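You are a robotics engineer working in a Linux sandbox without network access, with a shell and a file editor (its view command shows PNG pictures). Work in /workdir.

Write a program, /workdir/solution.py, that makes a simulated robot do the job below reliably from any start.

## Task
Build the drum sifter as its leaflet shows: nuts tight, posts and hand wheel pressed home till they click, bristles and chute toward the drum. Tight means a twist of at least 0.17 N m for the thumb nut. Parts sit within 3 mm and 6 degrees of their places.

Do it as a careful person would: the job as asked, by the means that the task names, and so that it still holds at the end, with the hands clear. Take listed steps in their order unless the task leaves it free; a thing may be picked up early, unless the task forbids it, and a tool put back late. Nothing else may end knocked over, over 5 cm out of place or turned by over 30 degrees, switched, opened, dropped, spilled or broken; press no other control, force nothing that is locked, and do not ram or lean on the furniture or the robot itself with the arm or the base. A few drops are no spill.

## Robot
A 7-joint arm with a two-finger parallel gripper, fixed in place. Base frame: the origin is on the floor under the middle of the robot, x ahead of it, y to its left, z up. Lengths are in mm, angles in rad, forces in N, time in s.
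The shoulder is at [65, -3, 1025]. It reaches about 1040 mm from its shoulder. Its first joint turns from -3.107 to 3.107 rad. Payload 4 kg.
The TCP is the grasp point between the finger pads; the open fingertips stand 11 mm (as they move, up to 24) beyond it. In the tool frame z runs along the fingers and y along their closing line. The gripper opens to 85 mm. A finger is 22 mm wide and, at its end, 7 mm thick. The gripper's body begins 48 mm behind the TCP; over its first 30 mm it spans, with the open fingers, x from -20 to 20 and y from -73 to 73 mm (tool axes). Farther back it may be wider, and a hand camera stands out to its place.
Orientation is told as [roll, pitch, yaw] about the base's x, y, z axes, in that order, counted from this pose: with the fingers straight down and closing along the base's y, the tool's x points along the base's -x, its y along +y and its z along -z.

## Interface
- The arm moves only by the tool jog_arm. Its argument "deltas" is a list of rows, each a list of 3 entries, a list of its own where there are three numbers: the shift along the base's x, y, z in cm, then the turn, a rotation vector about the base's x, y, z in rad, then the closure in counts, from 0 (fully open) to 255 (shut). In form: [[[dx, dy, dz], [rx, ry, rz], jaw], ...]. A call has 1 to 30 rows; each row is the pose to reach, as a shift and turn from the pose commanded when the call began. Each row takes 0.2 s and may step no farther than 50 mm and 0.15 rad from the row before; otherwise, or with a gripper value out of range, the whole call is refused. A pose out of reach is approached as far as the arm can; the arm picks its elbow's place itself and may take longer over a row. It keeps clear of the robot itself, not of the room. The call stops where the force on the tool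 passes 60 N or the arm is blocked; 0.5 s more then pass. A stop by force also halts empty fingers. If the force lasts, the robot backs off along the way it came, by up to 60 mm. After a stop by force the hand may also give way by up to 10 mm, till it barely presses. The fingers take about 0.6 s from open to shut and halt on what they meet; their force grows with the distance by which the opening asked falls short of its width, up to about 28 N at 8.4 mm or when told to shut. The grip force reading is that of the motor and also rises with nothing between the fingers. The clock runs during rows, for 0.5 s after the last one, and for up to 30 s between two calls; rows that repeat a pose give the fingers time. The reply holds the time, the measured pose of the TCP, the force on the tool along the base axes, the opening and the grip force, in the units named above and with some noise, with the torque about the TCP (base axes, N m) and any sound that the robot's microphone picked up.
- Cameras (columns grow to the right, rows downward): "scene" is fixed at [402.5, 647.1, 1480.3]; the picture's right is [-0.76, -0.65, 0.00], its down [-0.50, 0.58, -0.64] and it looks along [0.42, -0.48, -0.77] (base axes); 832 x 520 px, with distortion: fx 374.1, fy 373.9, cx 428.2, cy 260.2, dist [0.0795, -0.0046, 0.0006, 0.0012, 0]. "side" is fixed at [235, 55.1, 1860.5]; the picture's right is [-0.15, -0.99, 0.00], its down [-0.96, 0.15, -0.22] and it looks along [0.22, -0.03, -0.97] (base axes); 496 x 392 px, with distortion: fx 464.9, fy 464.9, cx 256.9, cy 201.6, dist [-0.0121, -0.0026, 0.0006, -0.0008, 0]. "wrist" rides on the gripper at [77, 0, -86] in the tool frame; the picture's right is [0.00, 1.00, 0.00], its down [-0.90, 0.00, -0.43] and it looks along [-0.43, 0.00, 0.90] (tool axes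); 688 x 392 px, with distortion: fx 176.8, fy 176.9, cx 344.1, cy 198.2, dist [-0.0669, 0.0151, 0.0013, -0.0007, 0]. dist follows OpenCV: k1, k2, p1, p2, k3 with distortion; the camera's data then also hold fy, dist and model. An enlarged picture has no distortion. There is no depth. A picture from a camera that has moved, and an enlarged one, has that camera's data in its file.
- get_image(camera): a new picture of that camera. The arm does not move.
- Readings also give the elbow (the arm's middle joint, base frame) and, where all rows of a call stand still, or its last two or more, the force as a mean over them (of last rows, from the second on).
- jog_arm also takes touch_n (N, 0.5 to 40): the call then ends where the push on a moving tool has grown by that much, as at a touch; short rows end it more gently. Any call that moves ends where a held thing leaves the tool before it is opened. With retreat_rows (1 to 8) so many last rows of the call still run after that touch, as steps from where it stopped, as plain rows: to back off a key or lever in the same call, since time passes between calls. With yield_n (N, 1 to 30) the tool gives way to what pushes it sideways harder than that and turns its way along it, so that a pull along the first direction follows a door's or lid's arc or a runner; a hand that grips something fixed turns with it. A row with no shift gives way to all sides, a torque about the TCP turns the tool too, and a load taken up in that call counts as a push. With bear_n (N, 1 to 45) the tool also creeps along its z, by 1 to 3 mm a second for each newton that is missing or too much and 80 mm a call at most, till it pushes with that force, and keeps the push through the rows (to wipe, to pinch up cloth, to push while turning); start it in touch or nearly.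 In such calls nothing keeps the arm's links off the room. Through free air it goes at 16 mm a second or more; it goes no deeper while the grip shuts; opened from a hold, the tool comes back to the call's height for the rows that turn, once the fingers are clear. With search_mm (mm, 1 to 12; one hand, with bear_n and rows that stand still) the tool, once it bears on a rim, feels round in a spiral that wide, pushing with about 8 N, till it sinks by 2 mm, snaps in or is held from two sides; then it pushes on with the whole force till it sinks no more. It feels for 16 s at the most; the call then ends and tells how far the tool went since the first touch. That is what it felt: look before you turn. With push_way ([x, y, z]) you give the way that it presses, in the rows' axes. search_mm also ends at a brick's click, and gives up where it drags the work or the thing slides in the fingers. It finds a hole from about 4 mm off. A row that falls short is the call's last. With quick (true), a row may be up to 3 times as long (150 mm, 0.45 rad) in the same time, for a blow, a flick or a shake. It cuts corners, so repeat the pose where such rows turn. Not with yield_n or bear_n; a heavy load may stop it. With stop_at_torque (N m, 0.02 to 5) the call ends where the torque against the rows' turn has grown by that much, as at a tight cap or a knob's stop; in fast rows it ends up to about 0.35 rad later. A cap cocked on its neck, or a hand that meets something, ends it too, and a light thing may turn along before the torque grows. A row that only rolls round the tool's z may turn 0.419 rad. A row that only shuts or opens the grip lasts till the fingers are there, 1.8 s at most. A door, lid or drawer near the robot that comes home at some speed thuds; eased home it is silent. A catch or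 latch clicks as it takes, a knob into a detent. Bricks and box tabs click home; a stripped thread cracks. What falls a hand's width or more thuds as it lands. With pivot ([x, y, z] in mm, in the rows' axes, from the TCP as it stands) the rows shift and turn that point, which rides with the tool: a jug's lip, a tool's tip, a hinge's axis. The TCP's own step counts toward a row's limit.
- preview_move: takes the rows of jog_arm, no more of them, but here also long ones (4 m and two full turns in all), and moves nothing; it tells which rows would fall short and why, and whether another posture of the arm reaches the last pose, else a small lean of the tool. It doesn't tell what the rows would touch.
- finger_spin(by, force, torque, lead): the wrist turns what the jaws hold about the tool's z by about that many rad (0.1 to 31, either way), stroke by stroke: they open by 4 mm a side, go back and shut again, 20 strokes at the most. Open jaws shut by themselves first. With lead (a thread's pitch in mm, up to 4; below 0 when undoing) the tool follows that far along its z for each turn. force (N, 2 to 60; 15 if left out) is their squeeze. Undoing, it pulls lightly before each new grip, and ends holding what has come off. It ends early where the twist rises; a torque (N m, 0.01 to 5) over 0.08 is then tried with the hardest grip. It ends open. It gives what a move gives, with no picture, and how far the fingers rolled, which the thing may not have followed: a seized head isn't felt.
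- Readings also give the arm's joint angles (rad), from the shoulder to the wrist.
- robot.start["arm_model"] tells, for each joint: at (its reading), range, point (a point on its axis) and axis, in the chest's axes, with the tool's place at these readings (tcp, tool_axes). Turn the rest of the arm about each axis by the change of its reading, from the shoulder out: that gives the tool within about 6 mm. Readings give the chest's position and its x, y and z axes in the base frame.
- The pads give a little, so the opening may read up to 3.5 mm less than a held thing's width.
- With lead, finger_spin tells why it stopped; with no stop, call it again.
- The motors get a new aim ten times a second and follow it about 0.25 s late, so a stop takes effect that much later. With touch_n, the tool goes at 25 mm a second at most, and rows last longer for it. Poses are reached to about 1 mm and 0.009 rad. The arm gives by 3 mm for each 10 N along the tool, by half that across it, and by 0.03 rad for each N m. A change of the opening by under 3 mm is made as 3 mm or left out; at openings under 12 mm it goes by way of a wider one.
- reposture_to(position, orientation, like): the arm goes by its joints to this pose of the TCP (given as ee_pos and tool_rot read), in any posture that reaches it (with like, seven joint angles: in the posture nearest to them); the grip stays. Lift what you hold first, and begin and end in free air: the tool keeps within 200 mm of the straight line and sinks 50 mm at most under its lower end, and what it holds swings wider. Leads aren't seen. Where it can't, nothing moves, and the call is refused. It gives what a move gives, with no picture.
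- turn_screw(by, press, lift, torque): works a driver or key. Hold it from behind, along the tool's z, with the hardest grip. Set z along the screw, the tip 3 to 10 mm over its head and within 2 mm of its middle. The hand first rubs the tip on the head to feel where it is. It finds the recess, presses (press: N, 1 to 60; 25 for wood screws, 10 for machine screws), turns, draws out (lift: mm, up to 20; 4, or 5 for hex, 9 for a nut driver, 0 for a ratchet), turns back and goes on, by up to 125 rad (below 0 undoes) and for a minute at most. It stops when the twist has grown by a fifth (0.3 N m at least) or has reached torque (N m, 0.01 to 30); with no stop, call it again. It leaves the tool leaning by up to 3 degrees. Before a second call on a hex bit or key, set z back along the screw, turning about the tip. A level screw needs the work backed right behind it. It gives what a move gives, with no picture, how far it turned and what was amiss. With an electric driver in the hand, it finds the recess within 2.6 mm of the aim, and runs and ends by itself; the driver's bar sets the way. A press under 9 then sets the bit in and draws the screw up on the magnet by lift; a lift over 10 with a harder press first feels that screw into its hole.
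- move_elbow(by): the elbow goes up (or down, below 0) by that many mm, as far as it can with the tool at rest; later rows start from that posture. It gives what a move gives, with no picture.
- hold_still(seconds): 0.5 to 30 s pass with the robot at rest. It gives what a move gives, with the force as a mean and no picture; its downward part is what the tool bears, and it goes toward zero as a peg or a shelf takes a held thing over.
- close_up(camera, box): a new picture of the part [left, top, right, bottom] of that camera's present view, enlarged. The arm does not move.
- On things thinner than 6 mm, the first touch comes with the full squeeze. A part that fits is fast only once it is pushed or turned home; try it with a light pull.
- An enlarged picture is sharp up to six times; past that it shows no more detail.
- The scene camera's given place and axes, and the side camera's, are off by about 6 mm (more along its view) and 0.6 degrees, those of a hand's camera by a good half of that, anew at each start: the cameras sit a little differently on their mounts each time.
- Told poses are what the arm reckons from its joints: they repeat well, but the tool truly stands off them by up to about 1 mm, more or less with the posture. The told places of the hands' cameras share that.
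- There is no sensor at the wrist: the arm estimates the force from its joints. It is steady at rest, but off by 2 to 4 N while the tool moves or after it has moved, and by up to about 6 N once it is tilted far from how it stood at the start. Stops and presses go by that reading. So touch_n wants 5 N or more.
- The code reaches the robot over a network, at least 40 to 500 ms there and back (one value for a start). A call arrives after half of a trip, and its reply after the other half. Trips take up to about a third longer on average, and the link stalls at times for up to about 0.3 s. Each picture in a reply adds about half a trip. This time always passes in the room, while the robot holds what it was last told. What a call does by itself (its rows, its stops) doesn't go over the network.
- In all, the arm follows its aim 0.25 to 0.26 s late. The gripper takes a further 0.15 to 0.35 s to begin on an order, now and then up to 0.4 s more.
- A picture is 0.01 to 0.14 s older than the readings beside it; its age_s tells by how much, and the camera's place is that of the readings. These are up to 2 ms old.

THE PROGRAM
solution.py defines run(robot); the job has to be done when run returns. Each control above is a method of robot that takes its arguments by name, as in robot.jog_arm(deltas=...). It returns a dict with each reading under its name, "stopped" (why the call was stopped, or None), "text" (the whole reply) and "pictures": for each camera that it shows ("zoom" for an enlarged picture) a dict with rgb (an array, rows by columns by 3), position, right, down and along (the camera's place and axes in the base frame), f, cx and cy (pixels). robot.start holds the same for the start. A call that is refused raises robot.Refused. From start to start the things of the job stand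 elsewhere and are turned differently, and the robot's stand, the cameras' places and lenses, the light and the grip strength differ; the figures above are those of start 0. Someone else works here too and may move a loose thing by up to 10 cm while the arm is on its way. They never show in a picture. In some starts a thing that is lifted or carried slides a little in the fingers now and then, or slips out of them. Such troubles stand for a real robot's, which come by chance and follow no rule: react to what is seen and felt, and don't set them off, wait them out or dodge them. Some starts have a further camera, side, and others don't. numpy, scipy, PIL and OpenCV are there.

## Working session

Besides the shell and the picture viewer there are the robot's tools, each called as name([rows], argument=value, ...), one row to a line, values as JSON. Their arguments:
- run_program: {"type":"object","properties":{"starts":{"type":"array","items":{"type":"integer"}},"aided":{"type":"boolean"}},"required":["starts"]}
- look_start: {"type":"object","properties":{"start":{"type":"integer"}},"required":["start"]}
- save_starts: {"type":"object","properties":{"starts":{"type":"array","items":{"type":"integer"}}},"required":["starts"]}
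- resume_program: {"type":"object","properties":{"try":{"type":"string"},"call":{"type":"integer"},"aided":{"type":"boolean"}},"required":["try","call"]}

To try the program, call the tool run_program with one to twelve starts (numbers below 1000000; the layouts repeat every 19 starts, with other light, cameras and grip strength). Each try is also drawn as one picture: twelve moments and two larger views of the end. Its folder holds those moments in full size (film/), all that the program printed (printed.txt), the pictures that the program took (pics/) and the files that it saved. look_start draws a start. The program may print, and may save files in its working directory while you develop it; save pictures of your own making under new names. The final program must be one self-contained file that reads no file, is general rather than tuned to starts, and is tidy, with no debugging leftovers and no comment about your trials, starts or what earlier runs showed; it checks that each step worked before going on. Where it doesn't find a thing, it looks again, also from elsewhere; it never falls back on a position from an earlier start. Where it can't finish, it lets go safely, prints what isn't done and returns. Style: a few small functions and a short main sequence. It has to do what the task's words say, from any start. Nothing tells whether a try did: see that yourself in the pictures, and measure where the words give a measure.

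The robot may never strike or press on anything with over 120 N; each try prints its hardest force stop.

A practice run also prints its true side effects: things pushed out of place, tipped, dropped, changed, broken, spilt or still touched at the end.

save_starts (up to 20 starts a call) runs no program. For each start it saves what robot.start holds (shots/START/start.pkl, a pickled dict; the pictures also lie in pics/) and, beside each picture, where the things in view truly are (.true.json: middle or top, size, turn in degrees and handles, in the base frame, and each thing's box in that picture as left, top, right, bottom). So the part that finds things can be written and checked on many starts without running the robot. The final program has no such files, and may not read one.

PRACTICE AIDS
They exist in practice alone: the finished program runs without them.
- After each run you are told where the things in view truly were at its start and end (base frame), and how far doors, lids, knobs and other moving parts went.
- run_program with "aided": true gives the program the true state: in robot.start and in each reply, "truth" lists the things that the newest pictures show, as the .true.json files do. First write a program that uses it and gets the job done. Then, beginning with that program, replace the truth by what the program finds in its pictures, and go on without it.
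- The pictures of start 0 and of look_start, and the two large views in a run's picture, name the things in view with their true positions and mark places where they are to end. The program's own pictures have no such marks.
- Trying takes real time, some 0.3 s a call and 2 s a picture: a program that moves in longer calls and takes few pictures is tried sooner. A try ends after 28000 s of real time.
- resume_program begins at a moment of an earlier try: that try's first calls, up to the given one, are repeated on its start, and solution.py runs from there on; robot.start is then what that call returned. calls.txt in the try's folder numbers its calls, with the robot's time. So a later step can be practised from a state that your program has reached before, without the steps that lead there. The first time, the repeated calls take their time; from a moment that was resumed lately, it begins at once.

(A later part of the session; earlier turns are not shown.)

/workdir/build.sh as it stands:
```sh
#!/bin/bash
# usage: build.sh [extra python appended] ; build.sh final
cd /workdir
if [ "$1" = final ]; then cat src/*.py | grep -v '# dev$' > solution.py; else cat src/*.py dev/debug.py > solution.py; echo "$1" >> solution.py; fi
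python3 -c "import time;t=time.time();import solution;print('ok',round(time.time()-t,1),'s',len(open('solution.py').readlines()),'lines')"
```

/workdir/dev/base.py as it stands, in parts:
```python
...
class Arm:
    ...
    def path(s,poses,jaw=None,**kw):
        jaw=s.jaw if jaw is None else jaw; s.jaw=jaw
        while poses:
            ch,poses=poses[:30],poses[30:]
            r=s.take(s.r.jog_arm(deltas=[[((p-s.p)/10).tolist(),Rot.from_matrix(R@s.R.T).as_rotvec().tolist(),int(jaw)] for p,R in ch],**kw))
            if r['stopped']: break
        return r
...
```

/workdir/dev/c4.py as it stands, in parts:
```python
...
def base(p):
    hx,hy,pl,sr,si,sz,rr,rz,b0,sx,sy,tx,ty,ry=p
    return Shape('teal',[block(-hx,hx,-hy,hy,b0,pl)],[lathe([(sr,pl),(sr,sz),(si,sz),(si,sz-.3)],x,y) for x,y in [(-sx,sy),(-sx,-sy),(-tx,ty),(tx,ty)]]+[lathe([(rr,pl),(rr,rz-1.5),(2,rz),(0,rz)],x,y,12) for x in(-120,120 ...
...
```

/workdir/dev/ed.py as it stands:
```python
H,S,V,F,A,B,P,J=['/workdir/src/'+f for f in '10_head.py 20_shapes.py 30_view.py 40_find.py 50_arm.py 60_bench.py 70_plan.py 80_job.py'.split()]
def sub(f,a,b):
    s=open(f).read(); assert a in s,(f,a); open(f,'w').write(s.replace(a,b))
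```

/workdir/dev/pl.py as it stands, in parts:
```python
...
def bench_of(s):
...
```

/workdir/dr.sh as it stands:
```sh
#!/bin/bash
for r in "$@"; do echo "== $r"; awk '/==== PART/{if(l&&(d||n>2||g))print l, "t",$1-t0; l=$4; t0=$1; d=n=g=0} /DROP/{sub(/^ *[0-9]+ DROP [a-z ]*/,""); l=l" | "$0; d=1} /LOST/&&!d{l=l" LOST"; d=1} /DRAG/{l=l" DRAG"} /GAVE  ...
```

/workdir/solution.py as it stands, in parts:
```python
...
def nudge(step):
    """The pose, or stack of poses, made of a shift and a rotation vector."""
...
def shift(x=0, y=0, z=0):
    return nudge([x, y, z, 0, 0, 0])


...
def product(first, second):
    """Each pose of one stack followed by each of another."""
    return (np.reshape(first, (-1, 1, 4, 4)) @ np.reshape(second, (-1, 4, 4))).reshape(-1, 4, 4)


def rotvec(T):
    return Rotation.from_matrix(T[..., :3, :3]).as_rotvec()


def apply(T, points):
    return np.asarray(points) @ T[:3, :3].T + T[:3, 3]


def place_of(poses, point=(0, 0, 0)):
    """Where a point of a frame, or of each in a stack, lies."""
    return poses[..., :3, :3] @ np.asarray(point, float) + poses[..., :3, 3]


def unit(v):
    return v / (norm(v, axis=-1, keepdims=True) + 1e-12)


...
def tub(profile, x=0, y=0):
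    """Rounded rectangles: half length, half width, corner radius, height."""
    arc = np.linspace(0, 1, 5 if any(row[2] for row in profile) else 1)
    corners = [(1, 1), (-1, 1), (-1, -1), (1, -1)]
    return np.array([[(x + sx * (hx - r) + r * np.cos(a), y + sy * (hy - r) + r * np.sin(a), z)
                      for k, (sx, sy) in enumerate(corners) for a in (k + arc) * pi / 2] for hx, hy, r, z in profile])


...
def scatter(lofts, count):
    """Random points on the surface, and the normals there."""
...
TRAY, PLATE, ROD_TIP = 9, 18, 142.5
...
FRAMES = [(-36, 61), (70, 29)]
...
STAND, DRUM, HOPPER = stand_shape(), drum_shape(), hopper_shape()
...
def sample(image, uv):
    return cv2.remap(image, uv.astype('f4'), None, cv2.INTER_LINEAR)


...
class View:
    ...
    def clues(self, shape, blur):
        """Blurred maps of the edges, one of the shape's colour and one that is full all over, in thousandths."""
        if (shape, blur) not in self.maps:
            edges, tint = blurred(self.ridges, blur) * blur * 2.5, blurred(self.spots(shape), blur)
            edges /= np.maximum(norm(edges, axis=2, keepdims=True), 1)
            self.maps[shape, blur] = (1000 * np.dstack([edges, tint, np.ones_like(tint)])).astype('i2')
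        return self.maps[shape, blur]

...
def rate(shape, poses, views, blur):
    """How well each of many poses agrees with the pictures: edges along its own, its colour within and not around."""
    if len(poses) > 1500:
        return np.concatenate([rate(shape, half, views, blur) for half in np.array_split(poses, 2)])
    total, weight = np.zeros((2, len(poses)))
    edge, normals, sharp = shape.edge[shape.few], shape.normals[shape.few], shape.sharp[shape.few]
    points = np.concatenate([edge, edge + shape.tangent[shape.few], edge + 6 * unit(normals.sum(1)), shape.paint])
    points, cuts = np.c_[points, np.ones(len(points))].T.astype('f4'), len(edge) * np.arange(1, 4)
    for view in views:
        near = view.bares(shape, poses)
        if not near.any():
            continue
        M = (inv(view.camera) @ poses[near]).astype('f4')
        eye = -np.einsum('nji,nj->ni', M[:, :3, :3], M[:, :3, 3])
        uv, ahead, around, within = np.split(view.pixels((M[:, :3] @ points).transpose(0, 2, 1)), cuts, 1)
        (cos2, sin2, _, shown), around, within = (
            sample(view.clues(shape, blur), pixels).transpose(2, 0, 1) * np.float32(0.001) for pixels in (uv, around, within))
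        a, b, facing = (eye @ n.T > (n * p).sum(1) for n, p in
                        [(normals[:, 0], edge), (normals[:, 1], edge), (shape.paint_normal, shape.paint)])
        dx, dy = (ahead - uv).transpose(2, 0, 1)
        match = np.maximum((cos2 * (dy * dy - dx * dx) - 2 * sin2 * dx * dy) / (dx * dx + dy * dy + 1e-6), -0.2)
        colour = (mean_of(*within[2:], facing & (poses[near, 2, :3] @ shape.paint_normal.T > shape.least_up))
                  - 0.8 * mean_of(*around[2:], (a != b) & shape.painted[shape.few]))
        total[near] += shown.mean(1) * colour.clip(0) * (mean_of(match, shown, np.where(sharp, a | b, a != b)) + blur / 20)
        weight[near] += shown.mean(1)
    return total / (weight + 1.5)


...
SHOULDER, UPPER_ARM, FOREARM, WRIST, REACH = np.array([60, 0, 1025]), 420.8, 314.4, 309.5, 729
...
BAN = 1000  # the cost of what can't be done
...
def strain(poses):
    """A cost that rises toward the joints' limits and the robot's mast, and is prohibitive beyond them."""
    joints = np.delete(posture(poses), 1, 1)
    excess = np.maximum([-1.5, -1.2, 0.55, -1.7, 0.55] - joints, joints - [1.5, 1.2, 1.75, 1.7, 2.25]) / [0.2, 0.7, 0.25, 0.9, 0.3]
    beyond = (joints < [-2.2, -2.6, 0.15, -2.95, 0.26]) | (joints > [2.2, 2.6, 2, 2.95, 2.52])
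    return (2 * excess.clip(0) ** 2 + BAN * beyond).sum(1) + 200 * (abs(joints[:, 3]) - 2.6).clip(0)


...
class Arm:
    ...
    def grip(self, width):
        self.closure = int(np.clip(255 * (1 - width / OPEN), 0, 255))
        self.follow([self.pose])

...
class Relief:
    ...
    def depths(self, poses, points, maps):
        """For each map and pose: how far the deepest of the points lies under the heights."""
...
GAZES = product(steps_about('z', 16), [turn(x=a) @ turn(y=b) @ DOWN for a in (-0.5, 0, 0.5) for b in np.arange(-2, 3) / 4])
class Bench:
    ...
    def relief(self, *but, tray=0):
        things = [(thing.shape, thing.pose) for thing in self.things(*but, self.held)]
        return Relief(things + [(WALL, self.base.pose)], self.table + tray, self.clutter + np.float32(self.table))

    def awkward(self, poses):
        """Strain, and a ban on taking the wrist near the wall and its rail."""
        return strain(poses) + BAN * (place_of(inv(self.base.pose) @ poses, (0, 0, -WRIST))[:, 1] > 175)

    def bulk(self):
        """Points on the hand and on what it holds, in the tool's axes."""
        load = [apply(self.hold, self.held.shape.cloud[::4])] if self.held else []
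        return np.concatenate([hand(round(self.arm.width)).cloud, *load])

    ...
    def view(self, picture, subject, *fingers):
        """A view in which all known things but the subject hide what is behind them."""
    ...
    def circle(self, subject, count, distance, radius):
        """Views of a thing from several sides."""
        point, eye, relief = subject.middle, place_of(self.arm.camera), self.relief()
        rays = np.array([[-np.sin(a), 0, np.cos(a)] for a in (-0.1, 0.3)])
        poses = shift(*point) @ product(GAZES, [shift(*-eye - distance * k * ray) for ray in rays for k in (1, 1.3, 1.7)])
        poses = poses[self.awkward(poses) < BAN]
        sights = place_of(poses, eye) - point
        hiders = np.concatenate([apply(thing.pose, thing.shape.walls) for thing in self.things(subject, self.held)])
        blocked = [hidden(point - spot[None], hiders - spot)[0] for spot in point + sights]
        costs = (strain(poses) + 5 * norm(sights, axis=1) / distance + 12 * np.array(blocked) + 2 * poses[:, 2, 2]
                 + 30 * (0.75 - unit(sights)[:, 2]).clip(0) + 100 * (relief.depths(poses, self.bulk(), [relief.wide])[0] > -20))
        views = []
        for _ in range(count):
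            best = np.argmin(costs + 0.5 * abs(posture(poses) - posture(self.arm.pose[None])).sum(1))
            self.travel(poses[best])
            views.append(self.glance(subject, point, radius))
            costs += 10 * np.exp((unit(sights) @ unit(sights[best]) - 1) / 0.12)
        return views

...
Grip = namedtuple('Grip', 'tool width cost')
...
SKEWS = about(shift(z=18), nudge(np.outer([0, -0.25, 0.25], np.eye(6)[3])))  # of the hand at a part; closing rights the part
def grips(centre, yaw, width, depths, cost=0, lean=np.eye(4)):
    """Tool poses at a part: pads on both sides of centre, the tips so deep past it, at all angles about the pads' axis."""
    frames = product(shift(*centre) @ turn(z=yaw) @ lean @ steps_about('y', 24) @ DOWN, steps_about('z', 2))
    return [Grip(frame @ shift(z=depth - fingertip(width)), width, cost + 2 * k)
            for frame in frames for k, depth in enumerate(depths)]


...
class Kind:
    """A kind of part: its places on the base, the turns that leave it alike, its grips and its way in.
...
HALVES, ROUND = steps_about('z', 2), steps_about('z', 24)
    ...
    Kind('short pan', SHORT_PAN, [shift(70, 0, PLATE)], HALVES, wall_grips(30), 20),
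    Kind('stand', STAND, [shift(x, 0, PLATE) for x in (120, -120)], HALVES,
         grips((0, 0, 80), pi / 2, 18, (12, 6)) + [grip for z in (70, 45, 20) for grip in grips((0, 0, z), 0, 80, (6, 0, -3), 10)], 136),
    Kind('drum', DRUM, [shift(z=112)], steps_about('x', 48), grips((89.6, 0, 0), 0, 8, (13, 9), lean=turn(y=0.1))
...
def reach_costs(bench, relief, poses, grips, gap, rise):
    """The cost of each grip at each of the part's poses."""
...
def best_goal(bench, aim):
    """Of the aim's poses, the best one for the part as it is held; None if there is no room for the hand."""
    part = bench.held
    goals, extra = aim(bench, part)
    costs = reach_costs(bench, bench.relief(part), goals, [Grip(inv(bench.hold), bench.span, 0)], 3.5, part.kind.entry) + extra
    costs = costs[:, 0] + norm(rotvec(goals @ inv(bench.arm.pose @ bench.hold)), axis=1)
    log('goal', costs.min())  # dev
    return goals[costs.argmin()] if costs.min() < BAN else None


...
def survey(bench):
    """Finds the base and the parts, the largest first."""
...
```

```bash
cd /workdir && sed -n '510,760p' runs/032_start154/log.txt | grep -v -E ' \. (circle|travel|straighten|sweep|confirm|locate)' | cut -c1-210 | head -70
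```

```text
  894 DROP post 6/11 at [81.6, 67.3] h 76
  899   . cut/grip [479.0, 426.1, 930.2] F [1.8, -0.1, 1.3] w 0 q [0.3, -0.2, 1.3, -1.5] 
  899 LOST post <478.8 426.7 739.6 | -0.002 -0.002 2.326>
  900   . release/grip [478.9, 426.1, 930.1] F [1.6, -0.1, 1.2] w 20.7 q [0.3, -0.2, 1.3, -1.5] 
  902   . handle/release [478.9, 425.6, 980.4] F [1.2, 0.6, 0.8] w 20.7 q [0.3, -0.2, 1.4, -1.5] 
  905   . _dropping/travel [409.8, 495.4, 917.8] F [1.3, -0.5, 0.6] w 20.7 q [0.3, -0.2, 1.3, -1.6] 
  909   . _dropping/travel [443.4, 360.0, 935.3] F [1.3, -0.6, -0.6] w 20.7 q [-0.2, -0.5, 1.4, -0.2] 
  909 found post 115 [0.44, 0.03] <508.4 431.9 767.5 | -0.842 -1.560 -0.451> moved [-21.4, 58.5, -60.6] pics [100, 101]
  914   . _dropping/travel [475.7, 435.5, 841.6] F [0.3, -0.7, -1.3] w 20.7 q [-0.3, -0.3, 1.2, 0.3] 
  918   . _dropping/travel [457.8, 486.5, 856.7] F [1.5, -1.6, 0.6] w 20.7 q [-0.2, 0.3, 1.5, 0.9] 
  918 found post 115 [0.48, 0.35] <515.5 434.7 762.9 | -1.889 0.710 1.691> moved [2.6, 1.6, -2.5] pics [102, 103]
  918 offset post 43.1 -77.3 1.67
  918 plan 1.01e+03 skew 0 w 14 gc 0 lean [67.0, 30.0] q [[-1.0, 1.7, -0.6, 0.6], [-0.7, 0.7, 1.6, 1.6]]
  918 plan 293 skew 0 w 14 gc 12 lean [14.7, 0.0] q [[-0.1, 1.6, 1.7, 0.5], [-0.0, 0.4, -0.8, 2.1]]
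  923   . pick/grip [457.8, 486.5, 856.8] F [1.5, -1.8, 0.7] w 26 q [-0.2, 0.3, 1.5, 0.9] 
  930   . _dropping/travel [460.7, 499.6, 864.2] F [1.6, 0.9, 1.6] w 26 q [0.4, -0.3, 1.9, -1.6] 
  930 found post hover [0.6] <516.5 434.1 762.9 | -1.853 1.001 1.840> moved [1.5, -0.0, -0.0] pics [104]
  933   . handle/pick [463.0, 502.3, 805.6] F [0.8, -0.1, 2.5] w 26 q [0.4, -0.3, 1.7, -1.6] 
  935   . handle/pick [460.5, 494.7, 781.5] F [1.7, -0.7, 0.6] w 26 q [0.4, -0.3, 1.6, -1.6] 
  937   . pick/grip [460.6, 494.6, 781.5] F [1.8, -0.8, 0.6] w 0 q [0.4, -0.3, 1.6, -1.6] 
  938   . release/grip [460.6, 494.6, 781.5] F [1.7, -0.8, 0.6] w 26 q [0.4, -0.3, 1.6, -1.6] 
  939   . pick/release [463.6, 501.3, 830.0] F [0.4, 0.4, 0.9] w 26 q [0.4, -0.3, 1.8, -1.6] 
  944   . _dropping/travel [446.3, 499.9, 850.8] F [1.7, -0.7, 0.3] w 26 q [0.4, -0.3, 1.2, -1.5] 
  950   . _dropping/travel [461.5, 488.6, 854.5] F [1.3, -1.2, 0.8] w 26 q [-0.1, 0.3, 1.5, 0.9] 
  950 found post 115 [0.49, 0.56] <513.2 432.1 749.1 | -1.770 0.717 1.770> moved [-2.8, -0.9, -6.3] pics [105, 106]
  950 offset post 42.2 -83.6 1.57
  950 plan 1.01e+03 skew 0 w 14 gc 0 lean [64.3, 30.0] q [[-1.0, 1.5, -0.2, 0.9], [-0.7, 0.7, 1.6, 1.6]]
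  950 plan 1.01e+03 skew 0 w 14 gc 0 lean [64.3, 27.3] q [[-1.0, 1.5, -0.2, 0.9], [1.1, 0.5, -2.2, 2.3]]
  950 plan 1.01e+03 skew 0 w 14 gc 0 lean [64.3, 27.3] q [[-1.0, 1.5, -0.3, 0.8], [0.9, 0.6, -2.2, 2.2]]
  950 plan 1.01e+03 skew 0 w 14 gc 0 lean [64.3, 27.3] q [[-1.0, 1.5, -0.2, 0.8], [1.1, 0.5, -2.2, 2.3]]
  950 plan 1.01e+03 skew 0 w 14 gc 0 lean [64.3, 27.3] q [[-1.1, 1.5, -0.2, 0.9], [1.1, 0.5, -2.2, 2.3]]
  950 plan 311 skew 0 w 14 gc 12 lean [0.0, 0.0] q [[0.0, 1.1, 1.7, 1.0], [0.0, 0.4, -0.6, 2.1]]
  950 DRAG <9.9 9.9 0.0 | 0.000 0.000 0.000> <463.4 488.3 780.2 | 2.635 -1.526 -0.040>
  964   . drag/grip [461.5, 488.6, 854.7] F [1.1, -1.2, 0.8] w 0 q [-0.1, 0.3, 1.5, 0.9] 
  970   . _dropping/travel [463.8, 488.2, 809.4] F [-0.5, 0.7, 0.9] w 0 q [0.4, -0.4, 1.4, -1.7] 
  971   . _dropping/travel [463.2, 487.9, 810.6] F [0.6, 0.0, 1.2] w 0 q [0.4, -0.4, 1.3, -1.8] 
  976   . drag/advance [463.7, 489.2, 776.8] F [0.9, 0.2, 1.7] w 0 q [0.4, -0.4, 1.3, -1.8] stopped in row 19 TOUCH
  976 short -0.378
  978   . handle/drag [473.7, 500.0, 775.0] F [1.6, -0.1, 3.6] w 0 q [0.4, -0.4, 1.3, -1.8] 
  980   . handle/drag [473.5, 498.8, 813.6] F [0.8, -0.5, 0.8] w 0 q [0.4, -0.4, 1.4, -1.8] 
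  983   . _dropping/travel [453.2, 508.7, 844.2] F [1.1, -0.5, 1.3] w 0 q [0.3, -0.3, 1.2, -1.5] 
  989   . _dropping/travel [468.7, 497.2, 847.7] F [1.5, -1.6, 1.0] w 0 q [-0.1, 0.3, 1.5, 0.9] 
  989 found post 115 [0.4, 0.42] <521.4 440.5 751.7 | -1.775 0.711 1.775> moved [-2.1, -1.9, 2.6] pics [107, 108]
  989 offset post 50.1 -80.9 1.57
  989 plan 1.01e+03 skew 0 w 14 gc 0 lean [64.3, 30.0] q [[-1.1, 1.5, -0.3, 0.8], [-0.7, 0.7, 1.6, 1.6]]
  989 plan 323 skew 0 w 14 gc 12 lean [15.0, 15.0] q [[0.3, 1.1, 1.4, 1.0], [-0.5, 0.5, -0.9, 2.1]]
  995   . pick/grip [468.8, 497.2, 847.9] F [1.4, -1.7, 1.0] w 26 q [-0.1, 0.3, 1.5, 0.9] 
 1001   . _dropping/travel [473.2, 486.8, 861.7] F [0.8, -1.4, 0.2] w 26 q [0.2, -0.4, 1.3, -1.3] 
 1001 found post hover [0.42] <522.7 438.8 749.9 | -0.588 -1.490 -0.588> moved [0.8, -2.3, -1.8] pics [109]
 1004   . handle/pick [474.5, 483.5, 799.3] F [1.2, -0.6, -0.8] w 26 q [0.2, -0.5, 1.2, -1.3] 
 1006   . handle/pick [469.4, 489.4, 777.7] F [2.5, 0.9, 0.8] w 26 q [0.2, -0.5, 1.1, -1.3] 
 1007   . pick/grip [469.1, 489.5, 779.4] F [1.9, -1.1, 4.6] w 0 q [0.2, -0.5, 1.1, -1.3] 
 1009   . release/grip [469.7, 490.0, 779.2] F [3.8, -0.1, -0.9] w 25.5 q [0.2, -0.5, 1.1, -1.3] 
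 1011   . pick/release [474.5, 483.1, 825.5] F [1.4, -1.3, -0.5] w 26 q [0.2, -0.4, 1.2, -1.3] 
 1013   . _dropping/travel [470.0, 488.0, 849.1] F [1.0, -0.9, -0.6] w 26 q [0.2, -0.4, 1.2, -1.3] 
 1020   . _dropping/travel [466.6, 493.2, 848.1] F [1.2, -0.2, 1.1] w 26 q [-0.1, 0.3, 1.5, 0.9] 
 1020 found post 115 [0.45, 0.05] <526.5 445.4 747.2 | -1.767 0.721 1.767> moved [5.0, 7.9, -2.7] pics [110, 111]
 1020 offset post 56.3 -85.4 1.57
 1020 plan 1.01e+03 skew 0 w 14 gc 0 lean [64.3, 30.0] q [[-1.0, 1.5, -0.3, 0.7], [-0.7, 0.7, 1.6, 1.6]]
 1020 plan 304 skew 0 w 14 gc 14 lean [0.0, 0.0] q [[0.0, 1.1, 1.6, 1.0], [-0.0, 0.5, -0.3, 2.0]]
 1025   . pick/grip [466.7, 493.2, 848.2] F [1.2, -0.3, 1.0] w 26 q [-0.1, 0.3, 1.5, 0.9] 
 1031   . _dropping/travel [483.3, 487.4, 855.5] F [1.2, -1.2, 0.6] w 26 q [0.3, -0.3, 1.3, -1.5] 
 1031 found post hover [0.62] <526.0 445.8 747.1 | -1.769 0.718 1.769> moved [-0.7, 0.2, -0.1] pics [112]
 1034   . handle/pick [483.5, 487.2, 795.3] F [0.3, 0.3, 1.2] w 26 q [0.3, -0.3, 1.1, -1.5] 
 1036   . handle/pick [483.3, 487.9, 770.7] F [1.0, 0.3, 1.2] w 26 q [0.3, -0.3, 1.1, -1.5] 
 1037   . pick/grip [483.4, 487.9, 770.7] F [1.0, 0.3, 1.6] w 13.2 q [0.3, -0.3, 1.1, -1.5] 
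 1039   . handle [483.3, 487.8, 806.0] F [0.0, -0.7, 0.4] w 13.2 q [0.3, -0.3, 1.2, -1.5] 
 1039 goal 258
 1039 path 28 h [56, 98, 109, 100, 50, 55, 63, 68, 77, 89, 61, 50, 50, 50] xy [[26, 114], [209, -66], [-89, -195]]
 1039 DROP post 2/32 at [45.6, 110.4] h 70
```

```bash
cd /workdir && for r in 032_start121 032_start126; do grep -E 'found (wheel|long pan)' runs/$r/log.txt | cut -c1-150 | (head -3; echo ...; cat | tail -4); grep -E 'found wheel' runs/$r/log.txt | tail -4 | cut -c1-150; grep 'found base track' runs/$r/log.txt | sed -n '1p;$p' | cut -c1-120; done
```

```text
  126 found long pan None [0.54] <363.3 188.8 739.9 | 0.000 0.000 -1.506> moved  pics []
  126 found wheel None [0.58] <758.6 -196.1 742.0 | 0.000 0.000 -1.217> moved  pics []
  164 found long pan 119 [0.5, 0.52] <364.7 188.9 738.7 | 0.000 0.000 -1.507> moved [1.3, 0.1, -1.2] pics [1, 2]
...
 1674 found wheel None [0.28] <681.7 -177.5 755.3 | 0.000 -0.000 -0.333> moved [-3.4, -0.5, 15.7] pics []
 1700 found wheel 66.2 [0.16, 0.11] <678.4 -176.8 761.9 | -0.962 0.605 -2.164> moved [6.3, -0.9, 1.9] pics [179, 180]
 1773 found wheel None [0.15] <479.4 -407.7 771.7 | -1.268 -1.112 1.112> moved [-214.7, -228.5, 3.9] pics []
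 1800 found wheel 66.2 [0.16, 0.09] <434.0 -415.7 785.3 | -1.204 0.817 -1.688> moved [-21.1, -9.9, 17.5] pics [181, 182]
  225 found base track [0.64] <525.5 93.6 740.1 | 0.000 0.002 -1.572> moved [1.1, -0.8, 0.6] pics [9]
 2212 found base track [0.5] <524.5 94.5 740.3 | 0.000 0.001 -1.572> moved [0.0, -0.4, 0.7] pics [223]
  130 found long pan None [0.61] <350.2 227.1 739.4 | -0.000 0.000 -0.194> moved  pics []
  130 found wheel None [0.62] <465.2 -262.3 739.6 | 0.000 0.000 -1.314> moved  pics []
  170 found long pan 119 [0.49, 0.53] <350.4 227.4 738.5 | 0.000 0.000 -0.198> moved [0.2, 0.3, -0.9] pics [1, 2]
...
 1971 found wheel None [0.19] <374.2 226.1 767.1 | -2.125 0.196 2.125> moved [12.2, 0.1, 14.2] pics []
 1992 found wheel 66.2 [0.18, 0.14] <351.0 255.5 760.8 | 1.371 1.096 -1.371> moved [-13.7, 15.0, -6.3] pics [203, 204]
 2064 found wheel None [0.0] <349.8 253.1 754.0 | 1.570 0.044 0.044> moved [-11.4, 12.2, -13.0] pics []
 2085 found wheel 66.2 [0.17, 0.0] <365.0 248.2 750.9 | -1.034 -0.823 2.637> moved [6.1, 2.3, 4.4] pics [205, 206]
  261 found base track [0.62] <526.4 144.2 739.5 | 0.000 0.001 -1.572> moved [0.7, -0.1, 0.2] pics [12]
 2756 found base track [0.6] <525.4 144.7 739.6 | 0.000 0.000 -1.574> moved [-0.5, -0.2, 0.3] pics [253]
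```

```bash
cd /workdir && ./dr.sh 032_start121 | cut -c1-150; grep -E 'found nut' runs/032_start121/log.txt | tail -3 | cut -c1-140; grep -E 'GAVE UP' -B30 runs/032_start121/log.txt | grep -E 'found|GAVE' | cut -c1-130
```

```text
== 032_start121
long p7 | 8/13 at [-27.9, -26.5] h 78 p4 t 118
stand p0 | 1/33 at [-359.7, 28.3] h 50 p0 t 96
drum p4 | 10/20 at [85.6, -116.8] h 98.2 p0 | 6/13 at [67.5, -47.9] h 169 p0 t 150
keeper p16 | 10/15 at [-146.2, -1.9] h 170 p1040 p43 p8 t 132
nut p74 p14 | 9/22 at [-261.2, -30.2] h 50 p4110 p370 p4110 p380 p4110 p387 p4110 p401 p4110 p376 p4110 p397 p2030 p46 | 3/27 at [-52.2, -180.5] h 50.
nut p14 LOST p12 t 74
nut p14 | 11/15 at [120.0, -27.0] h 171 p4 | 11/22 at [81.4, -156.0] h 50 p2 t 227
nut p9 | 6/36 at [-206.0, -143.1] h 50 p13 t 97
wheel p22 | 3/30 at [332.4, 212.3] h 74.9 GAVEUP t 268
post p2 | 11/22 at [37.3, 124.1] h 50 p1020 p1910 p2000 p2080 p2080 p1390 p1280 p1270 p1590 p2080 p1480 p2080 p2080 p1490 p2080 p1590 p1150 p2080 p208
post p2 | 6/29 at [302.8, -34.9] h 50 p63 p1130 t 148
post p2
 1485 found nut 53.8 [0.62, 0.03] <417.3 308.9 748.2 | -0.000 0.000 -2.462> moved [33.0, 8.5, 8.6] pics [160, 161]
 1494 found nut 53.8 [0.71, 0.76] <417.0 309.0 748.1 | 0.000 0.000 -2.450> moved [-0.3, 0.1, -0.1] pics [162, 163]
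 1500 found nut hover [0.77] <416.7 309.0 748.9 | 0.000 -0.000 1.996> moved [-0.3, -0.0, 0.7] pics [164]
 1080 found nut 53.8 [0.0, 0.0] <341.4 139.5 751.5 | -1.484 -1.005 -1.484> moved [-0.1, 0.2, 0.4] pics [119, 120]
 1094 found nut 260 [0.55, 0.0] <440.0 182.9 750.7 | 0.330 -1.545 0.330> moved [88.8, 33.6, -0.4] pics [121, 122, 123]
 1108 found nut 53.8 [0.78, 0.61] <421.8 174.9 751.0 | -1.998 -0.411 -1.998> moved [-4.5, -2.0, 0.3] pics [124, 125]
 1120 found nut hover [0.69] <420.6 174.7 750.8 | -0.515 1.485 0.113> moved [-1.1, -0.2, -0.2] pics [126]
 1134 GAVE UP
 1773 found wheel None [0.15] <479.4 -407.7 771.7 | -1.268 -1.112 1.112> moved [-214.7, -228.5, 3.9] pics []
 1800 found wheel 66.2 [0.16, 0.09] <434.0 -415.7 785.3 | -1.204 0.817 -1.688> moved [-21.1, -9.9, 17.5] pics [181, 182]
 1800 GAVE UP
 1972 GAVE UP
```

```bash
cd /workdir && awk '$1>=690 && $1<=1134' runs/032_start121/log.txt | grep -v -E ' \. (circle|travel|straighten|sweep|confirm|locate|_dropping|release/grip|pick/release)' | cut -c1-170 | awk '/DROP nut/{d=1} d' | head -75
```

```text
  848 DROP nut 9/22 at [-261.2, -30.2] h 50
  854   . cut/grip [490.8, 359.4, 820.4] F [-0.6, 0.9, 0.3] w 0 q [-0.1, 0.4, 1.0, 1.2] 
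  854 LOST nut <494.8 355.3 739.6 | -0.011 0.004 2.335>
  856   . handle/release [485.1, 365.7, 869.0] F [-0.8, 0.2, 0.8] w 30 q [-0.1, 0.4, 1.1, 1.3] 
  863 found nut 53.8 [0.53, 0.0] <515.4 390.6 763.3 | 3.131 0.264 0.000> moved [20.7, 35.3, 8.7] pics [95, 96]
  871 found nut 53.8 [0.63, 0.68] <515.4 390.2 763.1 | -3.125 -0.323 0.000> moved [-0.1, -0.4, -0.2] pics [97, 98]
  871 offset nut 177 -121 3.14
  871 plan 4.11e+03 skew 0 w 23 gc 0 lean [180.0, 0.0] q [[-3.1, 2.4, -0.2, 0.0], [-0.0, 1.0, 1.5, 1.6]]
  871 plan 370 skew 0 w 23 gc 4 lean [30.0, 60.0] q [[0.5, 1.4, 0.9, 0.9], [1.7, 1.1, 2.6, 2.4]]
  874   . pick/grip [515.2, 394.0, 854.4] F [-0.3, 0.0, -0.2] w 34.8 q [-0.0, 0.3, 1.3, 1.0] 
  880 found nut hover [0.67] <515.0 389.9 764.0 | -3.007 0.908 0.000> moved [-0.4, -0.3, 0.9] pics [99]
  884   . handle/pick [535.1, 376.9, 796.2] F [-1.4, 1.7, -0.8] w 34.8 q [0.2, -0.6, 1.5, -0.8] 
  886   . handle/pick [531.2, 379.6, 786.7] F [-1.3, 0.4, 0.4] w 34.8 q [0.2, -0.6, 1.5, -0.8] stopped in row 5 TOUCH
  895 found nut 53.8 [0.64, 0.67] <514.7 390.6 763.4 | -3.030 0.829 0.000> moved [-0.3, 0.7, -0.7] pics [100, 101]
  895 offset nut 177 -121 3.14
  895 plan 4.11e+03 skew 0 w 23 gc 0 lean [180.0, 0.0] q [[-3.1, 2.4, -0.2, 0.0], [-0.0, 1.0, -1.1, 1.6]]
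  895 plan 380 skew 0 w 23 gc 4 lean [30.0, 60.0] q [[0.4, 1.4, 0.9, 0.8], [1.7, 1.1, 2.6, 2.4]]
  898   . pick/grip [407.5, 398.5, 848.1] F [1.0, -0.6, 1.2] w 34.8 q [0.3, 0.2, 1.3, -0.7] 
  902 found nut hover [0.68] <515.0 390.2 763.9 | -3.025 0.849 0.000> moved [0.3, -0.4, 0.5] pics [102]
  905   . handle/pick [535.8, 377.7, 795.4] F [-0.9, 1.5, -1.5] w 34.8 q [0.2, -0.6, 1.5, -0.8] 
  907   . handle/pick [531.4, 380.2, 787.0] F [-1.7, 0.6, 0.7] w 34.8 q [0.2, -0.6, 1.5, -0.8] stopped in row 5 TOUCH
  916 found nut 53.8 [0.59, 0.63] <514.7 390.4 762.6 | -2.987 0.973 0.000> moved [-0.3, 0.2, -1.3] pics [103, 104]
  916 offset nut 177 -122 3.14
  916 plan 4.11e+03 skew 0 w 23 gc 0 lean [180.0, 0.0] q [[-3.1, 2.4, -0.6, 0.0], [-0.0, 1.0, 1.5, 1.6]]
  916 plan 387 skew 0 w 23 gc 4 lean [30.0, 60.0] q [[-0.7, 1.0, -1.1, 1.3], [1.7, 1.1, 2.6, 2.4]]
  919   . pick/grip [396.6, 426.6, 824.6] F [0.6, 0.3, 0.4] w 34.8 q [0.4, 0.1, 1.4, -1.0] 
  925 found nut hover [0.65] <514.7 390.7 763.4 | -0.960 -2.991 -0.000> moved [-0.0, 0.3, 0.7] pics [105]
  928   . handle/pick [495.0, 405.0, 795.0] F [0.0, -0.2, 1.4] w 34.8 q [-0.1, 0.7, 1.0, 1.1] 
  930   . handle/pick [500.9, 401.8, 783.0] F [0.1, -0.6, -0.3] w 34.8 q [-0.1, 0.7, 1.0, 1.1] stopped in row 5 TOUCH
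  941 found nut 53.8 [0.54, 0.24] <513.7 386.0 762.6 | -2.655 1.680 0.000> moved [-1.0, -4.8, -0.8] pics [106, 107]
  941 offset nut 172 -122 3.14
  941 plan 4.11e+03 skew 0 w 23 gc 0 lean [180.0, 0.0] q [[-3.1, 2.4, -0.3, 0.0], [-0.0, 1.0, 1.5, 1.6]]
  941 plan 401 skew 0 w 23 gc 4 lean [30.0, 60.0] q [[-0.7, 0.9, -1.1, 1.4], [1.7, 1.1, 2.6, 2.4]]
  944   . pick/grip [537.6, 333.6, 832.9] F [-2.6, 0.6, -1.1] w 34.8 q [-0.3, -0.3, 1.2, 0.8] 
  949 found nut hover [0.65] <514.0 386.1 763.5 | -3.006 0.913 0.000> moved [0.3, 0.1, 0.9] pics [108]
  952   . handle/pick [493.6, 399.1, 794.5] F [-0.8, -0.2, 1.5] w 34.8 q [-0.1, 0.7, 1.0, 1.1] 
  954   . handle/pick [500.4, 396.4, 783.6] F [-1.4, -1.2, 2.1] w 35.1 q [-0.1, 0.7, 1.0, 1.1] stopped in row 5 TOUCH
  965 found nut 53.8 [0.53, 0.58] <513.5 385.4 762.3 | 3.009 -0.905 -0.000> moved [-0.4, -0.7, -1.1] pics [109, 110]
  965 offset nut 172 -122 3.14
  965 plan 4.11e+03 skew 0 w 23 gc 0 lean [180.0, 0.0] q [[-3.1, 2.4, -1.0, 0.0], [-0.0, 1.0, 1.5, 1.6]]
  965 plan 376 skew 0 w 23 gc 4 lean [30.0, 60.0] q [[-0.7, 0.9, -1.1, 1.4], [1.7, 1.1, 2.6, 2.4]]
  968   . pick/grip [536.6, 329.4, 832.4] F [-2.3, 1.5, -2.2] w 34.8 q [-0.3, -0.3, 1.2, 0.8] 
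  973 found nut hover [0.65] <514.0 385.3 763.1 | -0.906 -3.008 0.000> moved [0.5, -0.1, 0.8] pics [111]
  976   . handle/pick [493.5, 398.7, 794.3] F [0.1, -0.7, -0.2] w 34.8 q [-0.1, 0.7, 1.0, 1.1] 
  978   . handle/pick [500.1, 395.8, 783.5] F [0.5, -0.3, 0.8] w 34.8 q [-0.1, 0.7, 1.0, 1.1] stopped in row 5 TOUCH
  989 found nut 53.8 [0.57, 0.25] <513.1 381.1 762.6 | -2.085 2.350 0.000> moved [-0.9, -4.1, -0.5] pics [112, 113]
  989 offset nut 167 -122 3.14
  989 plan 4.11e+03 skew 0 w 23 gc 0 lean [180.0, 0.0] q [[-3.1, 2.4, 1.5, 0.0], [-0.0, 1.0, 1.5, 1.6]]
  989 plan 397 skew 0 w 23 gc 4 lean [30.0, 60.0] q [[-1.3, 0.4, -1.2, 1.8], [-1.6, 1.0, -2.7, 2.4]]
  992   . pick/grip [537.0, 327.7, 831.8] F [-2.0, 1.2, -0.8] w 34.8 q [-0.3, -0.3, 1.2, 0.8] 
  998 found nut hover [0.65] <513.0 381.4 763.6 | -0.240 3.132 0.000> moved [-0.1, 0.3, 1.0] pics [114]
 1001   . handle/pick [489.0, 377.5, 795.2] F [-0.6, -0.9, 0.5] w 34.8 q [-0.0, 1.2, 0.4, 1.3] 
 1003   . handle/pick [501.8, 379.9, 775.2] F [-1.0, -1.1, 0.1] w 34.8 q [0.0, 1.3, 0.3, 1.2] 
 1004   . pick/grip [501.7, 380.1, 775.4] F [-1.0, -0.9, 0.2] w 21.5 q [0.0, 1.3, 0.3, 1.2] 
 1006   . handle [501.7, 379.6, 810.1] F [-0.9, -0.2, -0.1] w 21.5 q [-0.1, 1.2, 0.4, 1.4] 
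 1006 goal 296
 1006 path 67 h [51, 51, 54, 54, 53, 52, 50, 50, 50, 50, 50, 50, 50, 50, 50, 51, 52, 52, 53, 53, 53, 53, 53, 53, 79, 92, 92, 76, 57, 56, 56, 57, 58, 55] xy [[-287, -12], 
 1024 hold 43 0.09/0.39 <-1.5 0.2 -1.8 | -0.013 -0.004 0.007> pic 115
 1026   . park/present [360.5, 173.2, 783.3] F [-2.5, 0.6, -1.8] w 21.5 q [0.4, -1.7, 1.4, -2.7] 
 1031   . park/advance [360.5, 172.4, 762.2] F [-4.5, 0.1, -0.4] w 21.1 q [0.4, -1.7, 1.5, -2.7] stopped in row 18 TOUCH
 1031 short 2.23
 1034   . handle/release [353.5, 147.2, 797.1] F [-3.7, 0.8, -1.7] w 30.3 q [0.5, -1.5, 1.4, -2.7] 
 1048 found nut 53.8 [0.63, 0.67] <363.7 182.5 750.0 | -1.401 -1.072 -1.401> moved [0.6, 0.9, -0.5] pics [116, 117]
 1048 offset nut 135 -126 1.57
 1048 plan 2.03e+03 skew 0 w 23 gc 0 lean [90.0, 0.0] q [[-0.5, 2.3, 0.9, 0.6], [-0.0, 1.0, 1.5, 1.6]]
 1048 plan 46.8 skew 0 w 23 gc 4 lean [45.0, 30.1] q [[-0.3, 1.4, -0.3, 1.4], [-0.7, 0.8, 2.7, 2.0]]
 1051   . pick/grip [343.3, 188.0, 846.6] F [-0.9, 1.0, 0.1] w 35.1 q [-0.3, 0.2, 0.6, -0.8] 
 1055 found nut hover [0.71] <363.4 183.7 750.4 | -1.398 -1.075 -1.398> moved [-0.1, 1.0, -0.8] pics [118]
 1059   . handle/pick [374.9, 225.9, 785.1] F [1.1, 0.9, 0.9] w 35.1 q [-0.4, 0.6, 1.6, 0.1] 
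 1060   . handle/pick [369.4, 209.9, 766.7] F [2.7, 0.8, 1.2] w 35.1 q [-0.4, 0.6, 1.5, 0.0] 
 1062   . pick/grip [369.4, 210.0, 766.7] F [2.7, 0.9, 1.2] w 21.1 q [-0.4, 0.6, 1.5, 0.0] 
 1064   . handle [370.1, 210.4, 802.4] F [2.1, 1.4, 0.5] w 21.1 q [-0.4, 0.6, 1.6, 0.1] 
 1064 goal 25
 1065 path 23 h [50, 51, 52, 52, 52, 51, 50, 51, 51, 50, 50, 50] xy [[-97, -160], [-105, -145], [-94, -160]]
 1065 DROP nut 3/27 at [-52.2, -180.5] h 50.9
```

```bash
cd /workdir/dev && cat > ce.py <<'EOF'
from pl import *
S=survey('031_start122'); cam=S['camera']; eye=place_of(cam)
rays = np.array([[-np.sin(a), 0, np.cos(a)] for a in (-0.1, 0.3)])
for L in (0,2,7,8,12,16):
    b=bench_of(L); bad=[]
    for x in range(-620,621,155):
        for y in (-340,-170,0,170,340):
            point=apply(b.base.pose,[x,y,10])
            poses = shift(*point) @ product(GAZES, [shift(*-eye - 190 * k * ray) for ray in rays for k in (1, 1.3, 1.7)])
            if not (b.awkward(poses)<BAN).any(): bad.append((x,y,round(norm((point-SHOULDER)[:2]))))
    print(L,bad)
EOF
python3 ce.py; cd ..; ./build.sh final; awk 'length>125{print FILENAME": "FNR": "length}' solution.py; python3 -m pyflakes solution.py 2>&1 | head; grep -n -E '\blog|keep\(|DROP|LIMIT|TRUTH' solution.py
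```

```text
0 []
2 []
7 []
8 []
12 []
16 []
ok 2.0 s 1461 lines
solution.py: 140: 127
solution.py: 209: 128
solution.py: 450: 126
solution.py: 634: 131
solution.py: 671: 126
solution.py: 901: 128
solution.py: 944: 126
solution.py: 1086: 137
solution.py: 1143: 127
solution.py: 1158: 127
python3.13: No module named pyflakes
241:    return np.log(rgb.astype('f4') + 8) @ np.array([[1, -1, 0], [0, 1, -1], [1 / 3] * 3], 'f4').T
275:        self.log = blurred(np.log(self.rgb + 20.0), 0.6)
283:        dx, dy = (cv2.Sobel(self.log, -1, *order, scale=0.25) for order in ((1, 0), (0, 1)))
332:        lines = cv2.remap(self.log, grid.astype('f4').reshape(len(uv), -1, 2), None, cv2.INTER_LINEAR,
```

```bash
cd /workdir && for n in 140 209 450 634 671 901 944 1086 1143 1158; do sed -n "${n}p" solution.py; done
```

```text
        self.paint, self.paint_normal = np.hstack([scatter([loft], 60) for loft in painted]) if shiny else scatter(painted, 80)
             + [tub([(hx + 2, 51, 0, PLATE), (hx + 2, 51, 0, 23), (hx, 49, 0, 23), (hx, 49, 0, PLATE)], x) for x, hx in FRAMES],
            sample(view.clues(shape, blur), pixels).transpose(2, 0, 1) * np.float32(0.001) for pixels in (uv, around, within))
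    excess = np.maximum([-1.5, -1.2, 0.55, -1.7, 0.55] - joints, joints - [1.5, 1.2, 1.75, 1.7, 2.25]) / [0.2, 0.7, 0.25, 0.9, 0.3]
    return nudge(np.c_[points, turns.as_rotvec()])[[*rows.searchsorted(np.linspace(0, rows[-1], int(rows[-1]) + 2))[:-1], -1]]
                 + 30 * (0.75 - unit(sights)[:, 2]).clip(0) + 100 * (relief.depths(poses, self.bulk(), [relief.wide])[0] > -20))
        """A function that tells for poses how likely the thing lies so: resting, not within others, and not taken for one."""
         grips((0, 0, 80), pi / 2, 18, (12, 6)) + [grip for z in (70, 45, 20) for grip in grips((0, 0, z), 0, 80, (6, 0, -3), 10)], 136),
    taking = np.concatenate([reach_costs(bench, relief, poses, [grip._replace(tool=grip.tool @ skew) for grip in grips], 6, 80)
    costs = reach_costs(bench, bench.relief(part), goals, [Grip(inv(bench.hold), bench.span, 0)], 3.5, part.kind.entry) + extra
```

```bash
cd /workdir && python3 - <<'EOF'
import sys; sys.path.insert(0,'/workdir/dev')
from ed import *
sub(S,"""        self.paint, self.paint_normal = np.hstack([scatter([loft], 60) for loft in painted]) if shiny else scatter(painted, 80)
""","""        self.paint, self.paint_normal = (np.hstack([scatter([loft], 60) for loft in painted]) if shiny
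                                         else scatter(painted, 80))
""")
sub(S,"""             + [tub([(hx + 2, 51, 0, PLATE), (hx + 2, 51, 0, 23), (hx, 49, 0, 23), (hx, 49, 0, PLATE)], x) for x, hx in FRAMES],
             tips=False)""","""             + [tub([(hx + 2, 51, 0, PLATE), (hx + 2, 51, 0, 23), (hx, 49, 0, 23), (hx, 49, 0, PLATE)], x)
                for x, hx in FRAMES], tips=False)""")
sub(F,"""        (cos2, sin2, _, shown), around, within = (
            sample(view.clues(shape, blur), pixels).transpose(2, 0, 1) * np.float32(0.001) for pixels in (uv, around, within))
""","""        (cos2, sin2, _, shown), around, within = (
            sample(view.clues(shape, blur), at).transpose(2, 0, 1) * np.float32(0.001) for at in (uv, around, within))
""")
sub(A,"""    excess = np.maximum([-1.5, -1.2, 0.55, -1.7, 0.55] - joints, joints - [1.5, 1.2, 1.75, 1.7, 2.25]) / [0.2, 0.7, 0.25, 0.9, 0.3]
""","""    excess = np.maximum([-1.5, -1.2, 0.55, -1.7, 0.55] - joints, joints - [1.5, 1.2, 1.75, 1.7, 2.25])
    excess /= [0.2, 0.7, 0.25, 0.9, 0.3]
""")
sub(A,"""    return nudge(np.c_[points, turns.as_rotvec()])[[*rows.searchsorted(np.linspace(0, rows[-1], int(rows[-1]) + 2))[:-1], -1]]
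""","""    chosen = [*rows.searchsorted(np.linspace(0, rows[-1], int(rows[-1]) + 2))[:-1], -1]
    return nudge(np.c_[points, turns.as_rotvec()])[chosen]
""")
sub(B,"""        costs = (strain(poses) + 5 * norm(sights, axis=1) / distance + 12 * np.array(blocked) + 2 * poses[:, 2, 2]
                 + 30 * (0.75 - unit(sights)[:, 2]).clip(0) + 100 * (relief.depths(poses, self.bulk(), [relief.wide])[0] > -20))
""","""        cramped = relief.depths(poses, self.bulk(), [relief.wide])[0] > -20
        costs = (strain(poses) + 5 * norm(sights, axis=1) / distance + 12 * np.array(blocked) + 2 * poses[:, 2, 2]
                 + 30 * (0.75 - unit(sights)[:, 2]).clip(0) + 100 * cramped)
""")
sub(B,'''"""A function that tells for poses how likely the thing lies so: resting, not within others, and not taken for one."""''','''"""A function that tells how likely poses of the thing are: resting, not within others, not taken for one."""''')
sub(P,"""    Kind('stand', STAND, [shift(x, 0, PLATE) for x in (120, -120)], HALVES,
         grips((0, 0, 80), pi / 2, 18, (12, 6)) + [grip""","""    Kind('stand', STAND, [shift(x, 0, PLATE) for x in (120, -120)], HALVES, grips((0, 0, 80), pi / 2, 18, (12, 6))
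         + [grip""")
sub(P,"""    taking = np.concatenate([reach_costs(bench, relief, poses, [grip._replace(tool=grip.tool @ skew) for grip in grips], 6, 80)
                             + (200 + 40 * own) * norm(rotvec(skew)) for skew in SKEWS])
""","""    taking = np.concatenate([
        reach_costs(bench, relief, poses, [grip._replace(tool=grip.tool @ skew) for grip in grips], 6, 80)
        + (200 + 40 * own) * norm(rotvec(skew)) for skew in SKEWS])
""")
sub(P,"""    part = bench.held
    goals, extra = aim(bench, part)
    costs = reach_costs(bench, bench.relief(part), goals, [Grip(inv(bench.hold), bench.span, 0)], 3.5, part.kind.entry) + extra
""","""    part, grip = bench.held, Grip(inv(bench.hold), bench.span, 0)
    goals, extra = aim(bench, part)
    costs = reach_costs(bench, bench.relief(part), goals, [grip], 3.5, part.kind.entry) + extra
""")
EOF
./build.sh final; awk 'length>125{print FILENAME": "FNR": "length}' solution.py; ./build.sh ''; cp -r src /tmp/src_033
```

```text
ok 2.5 s 1466 lines
ok 2.6 s 1586 lines
```

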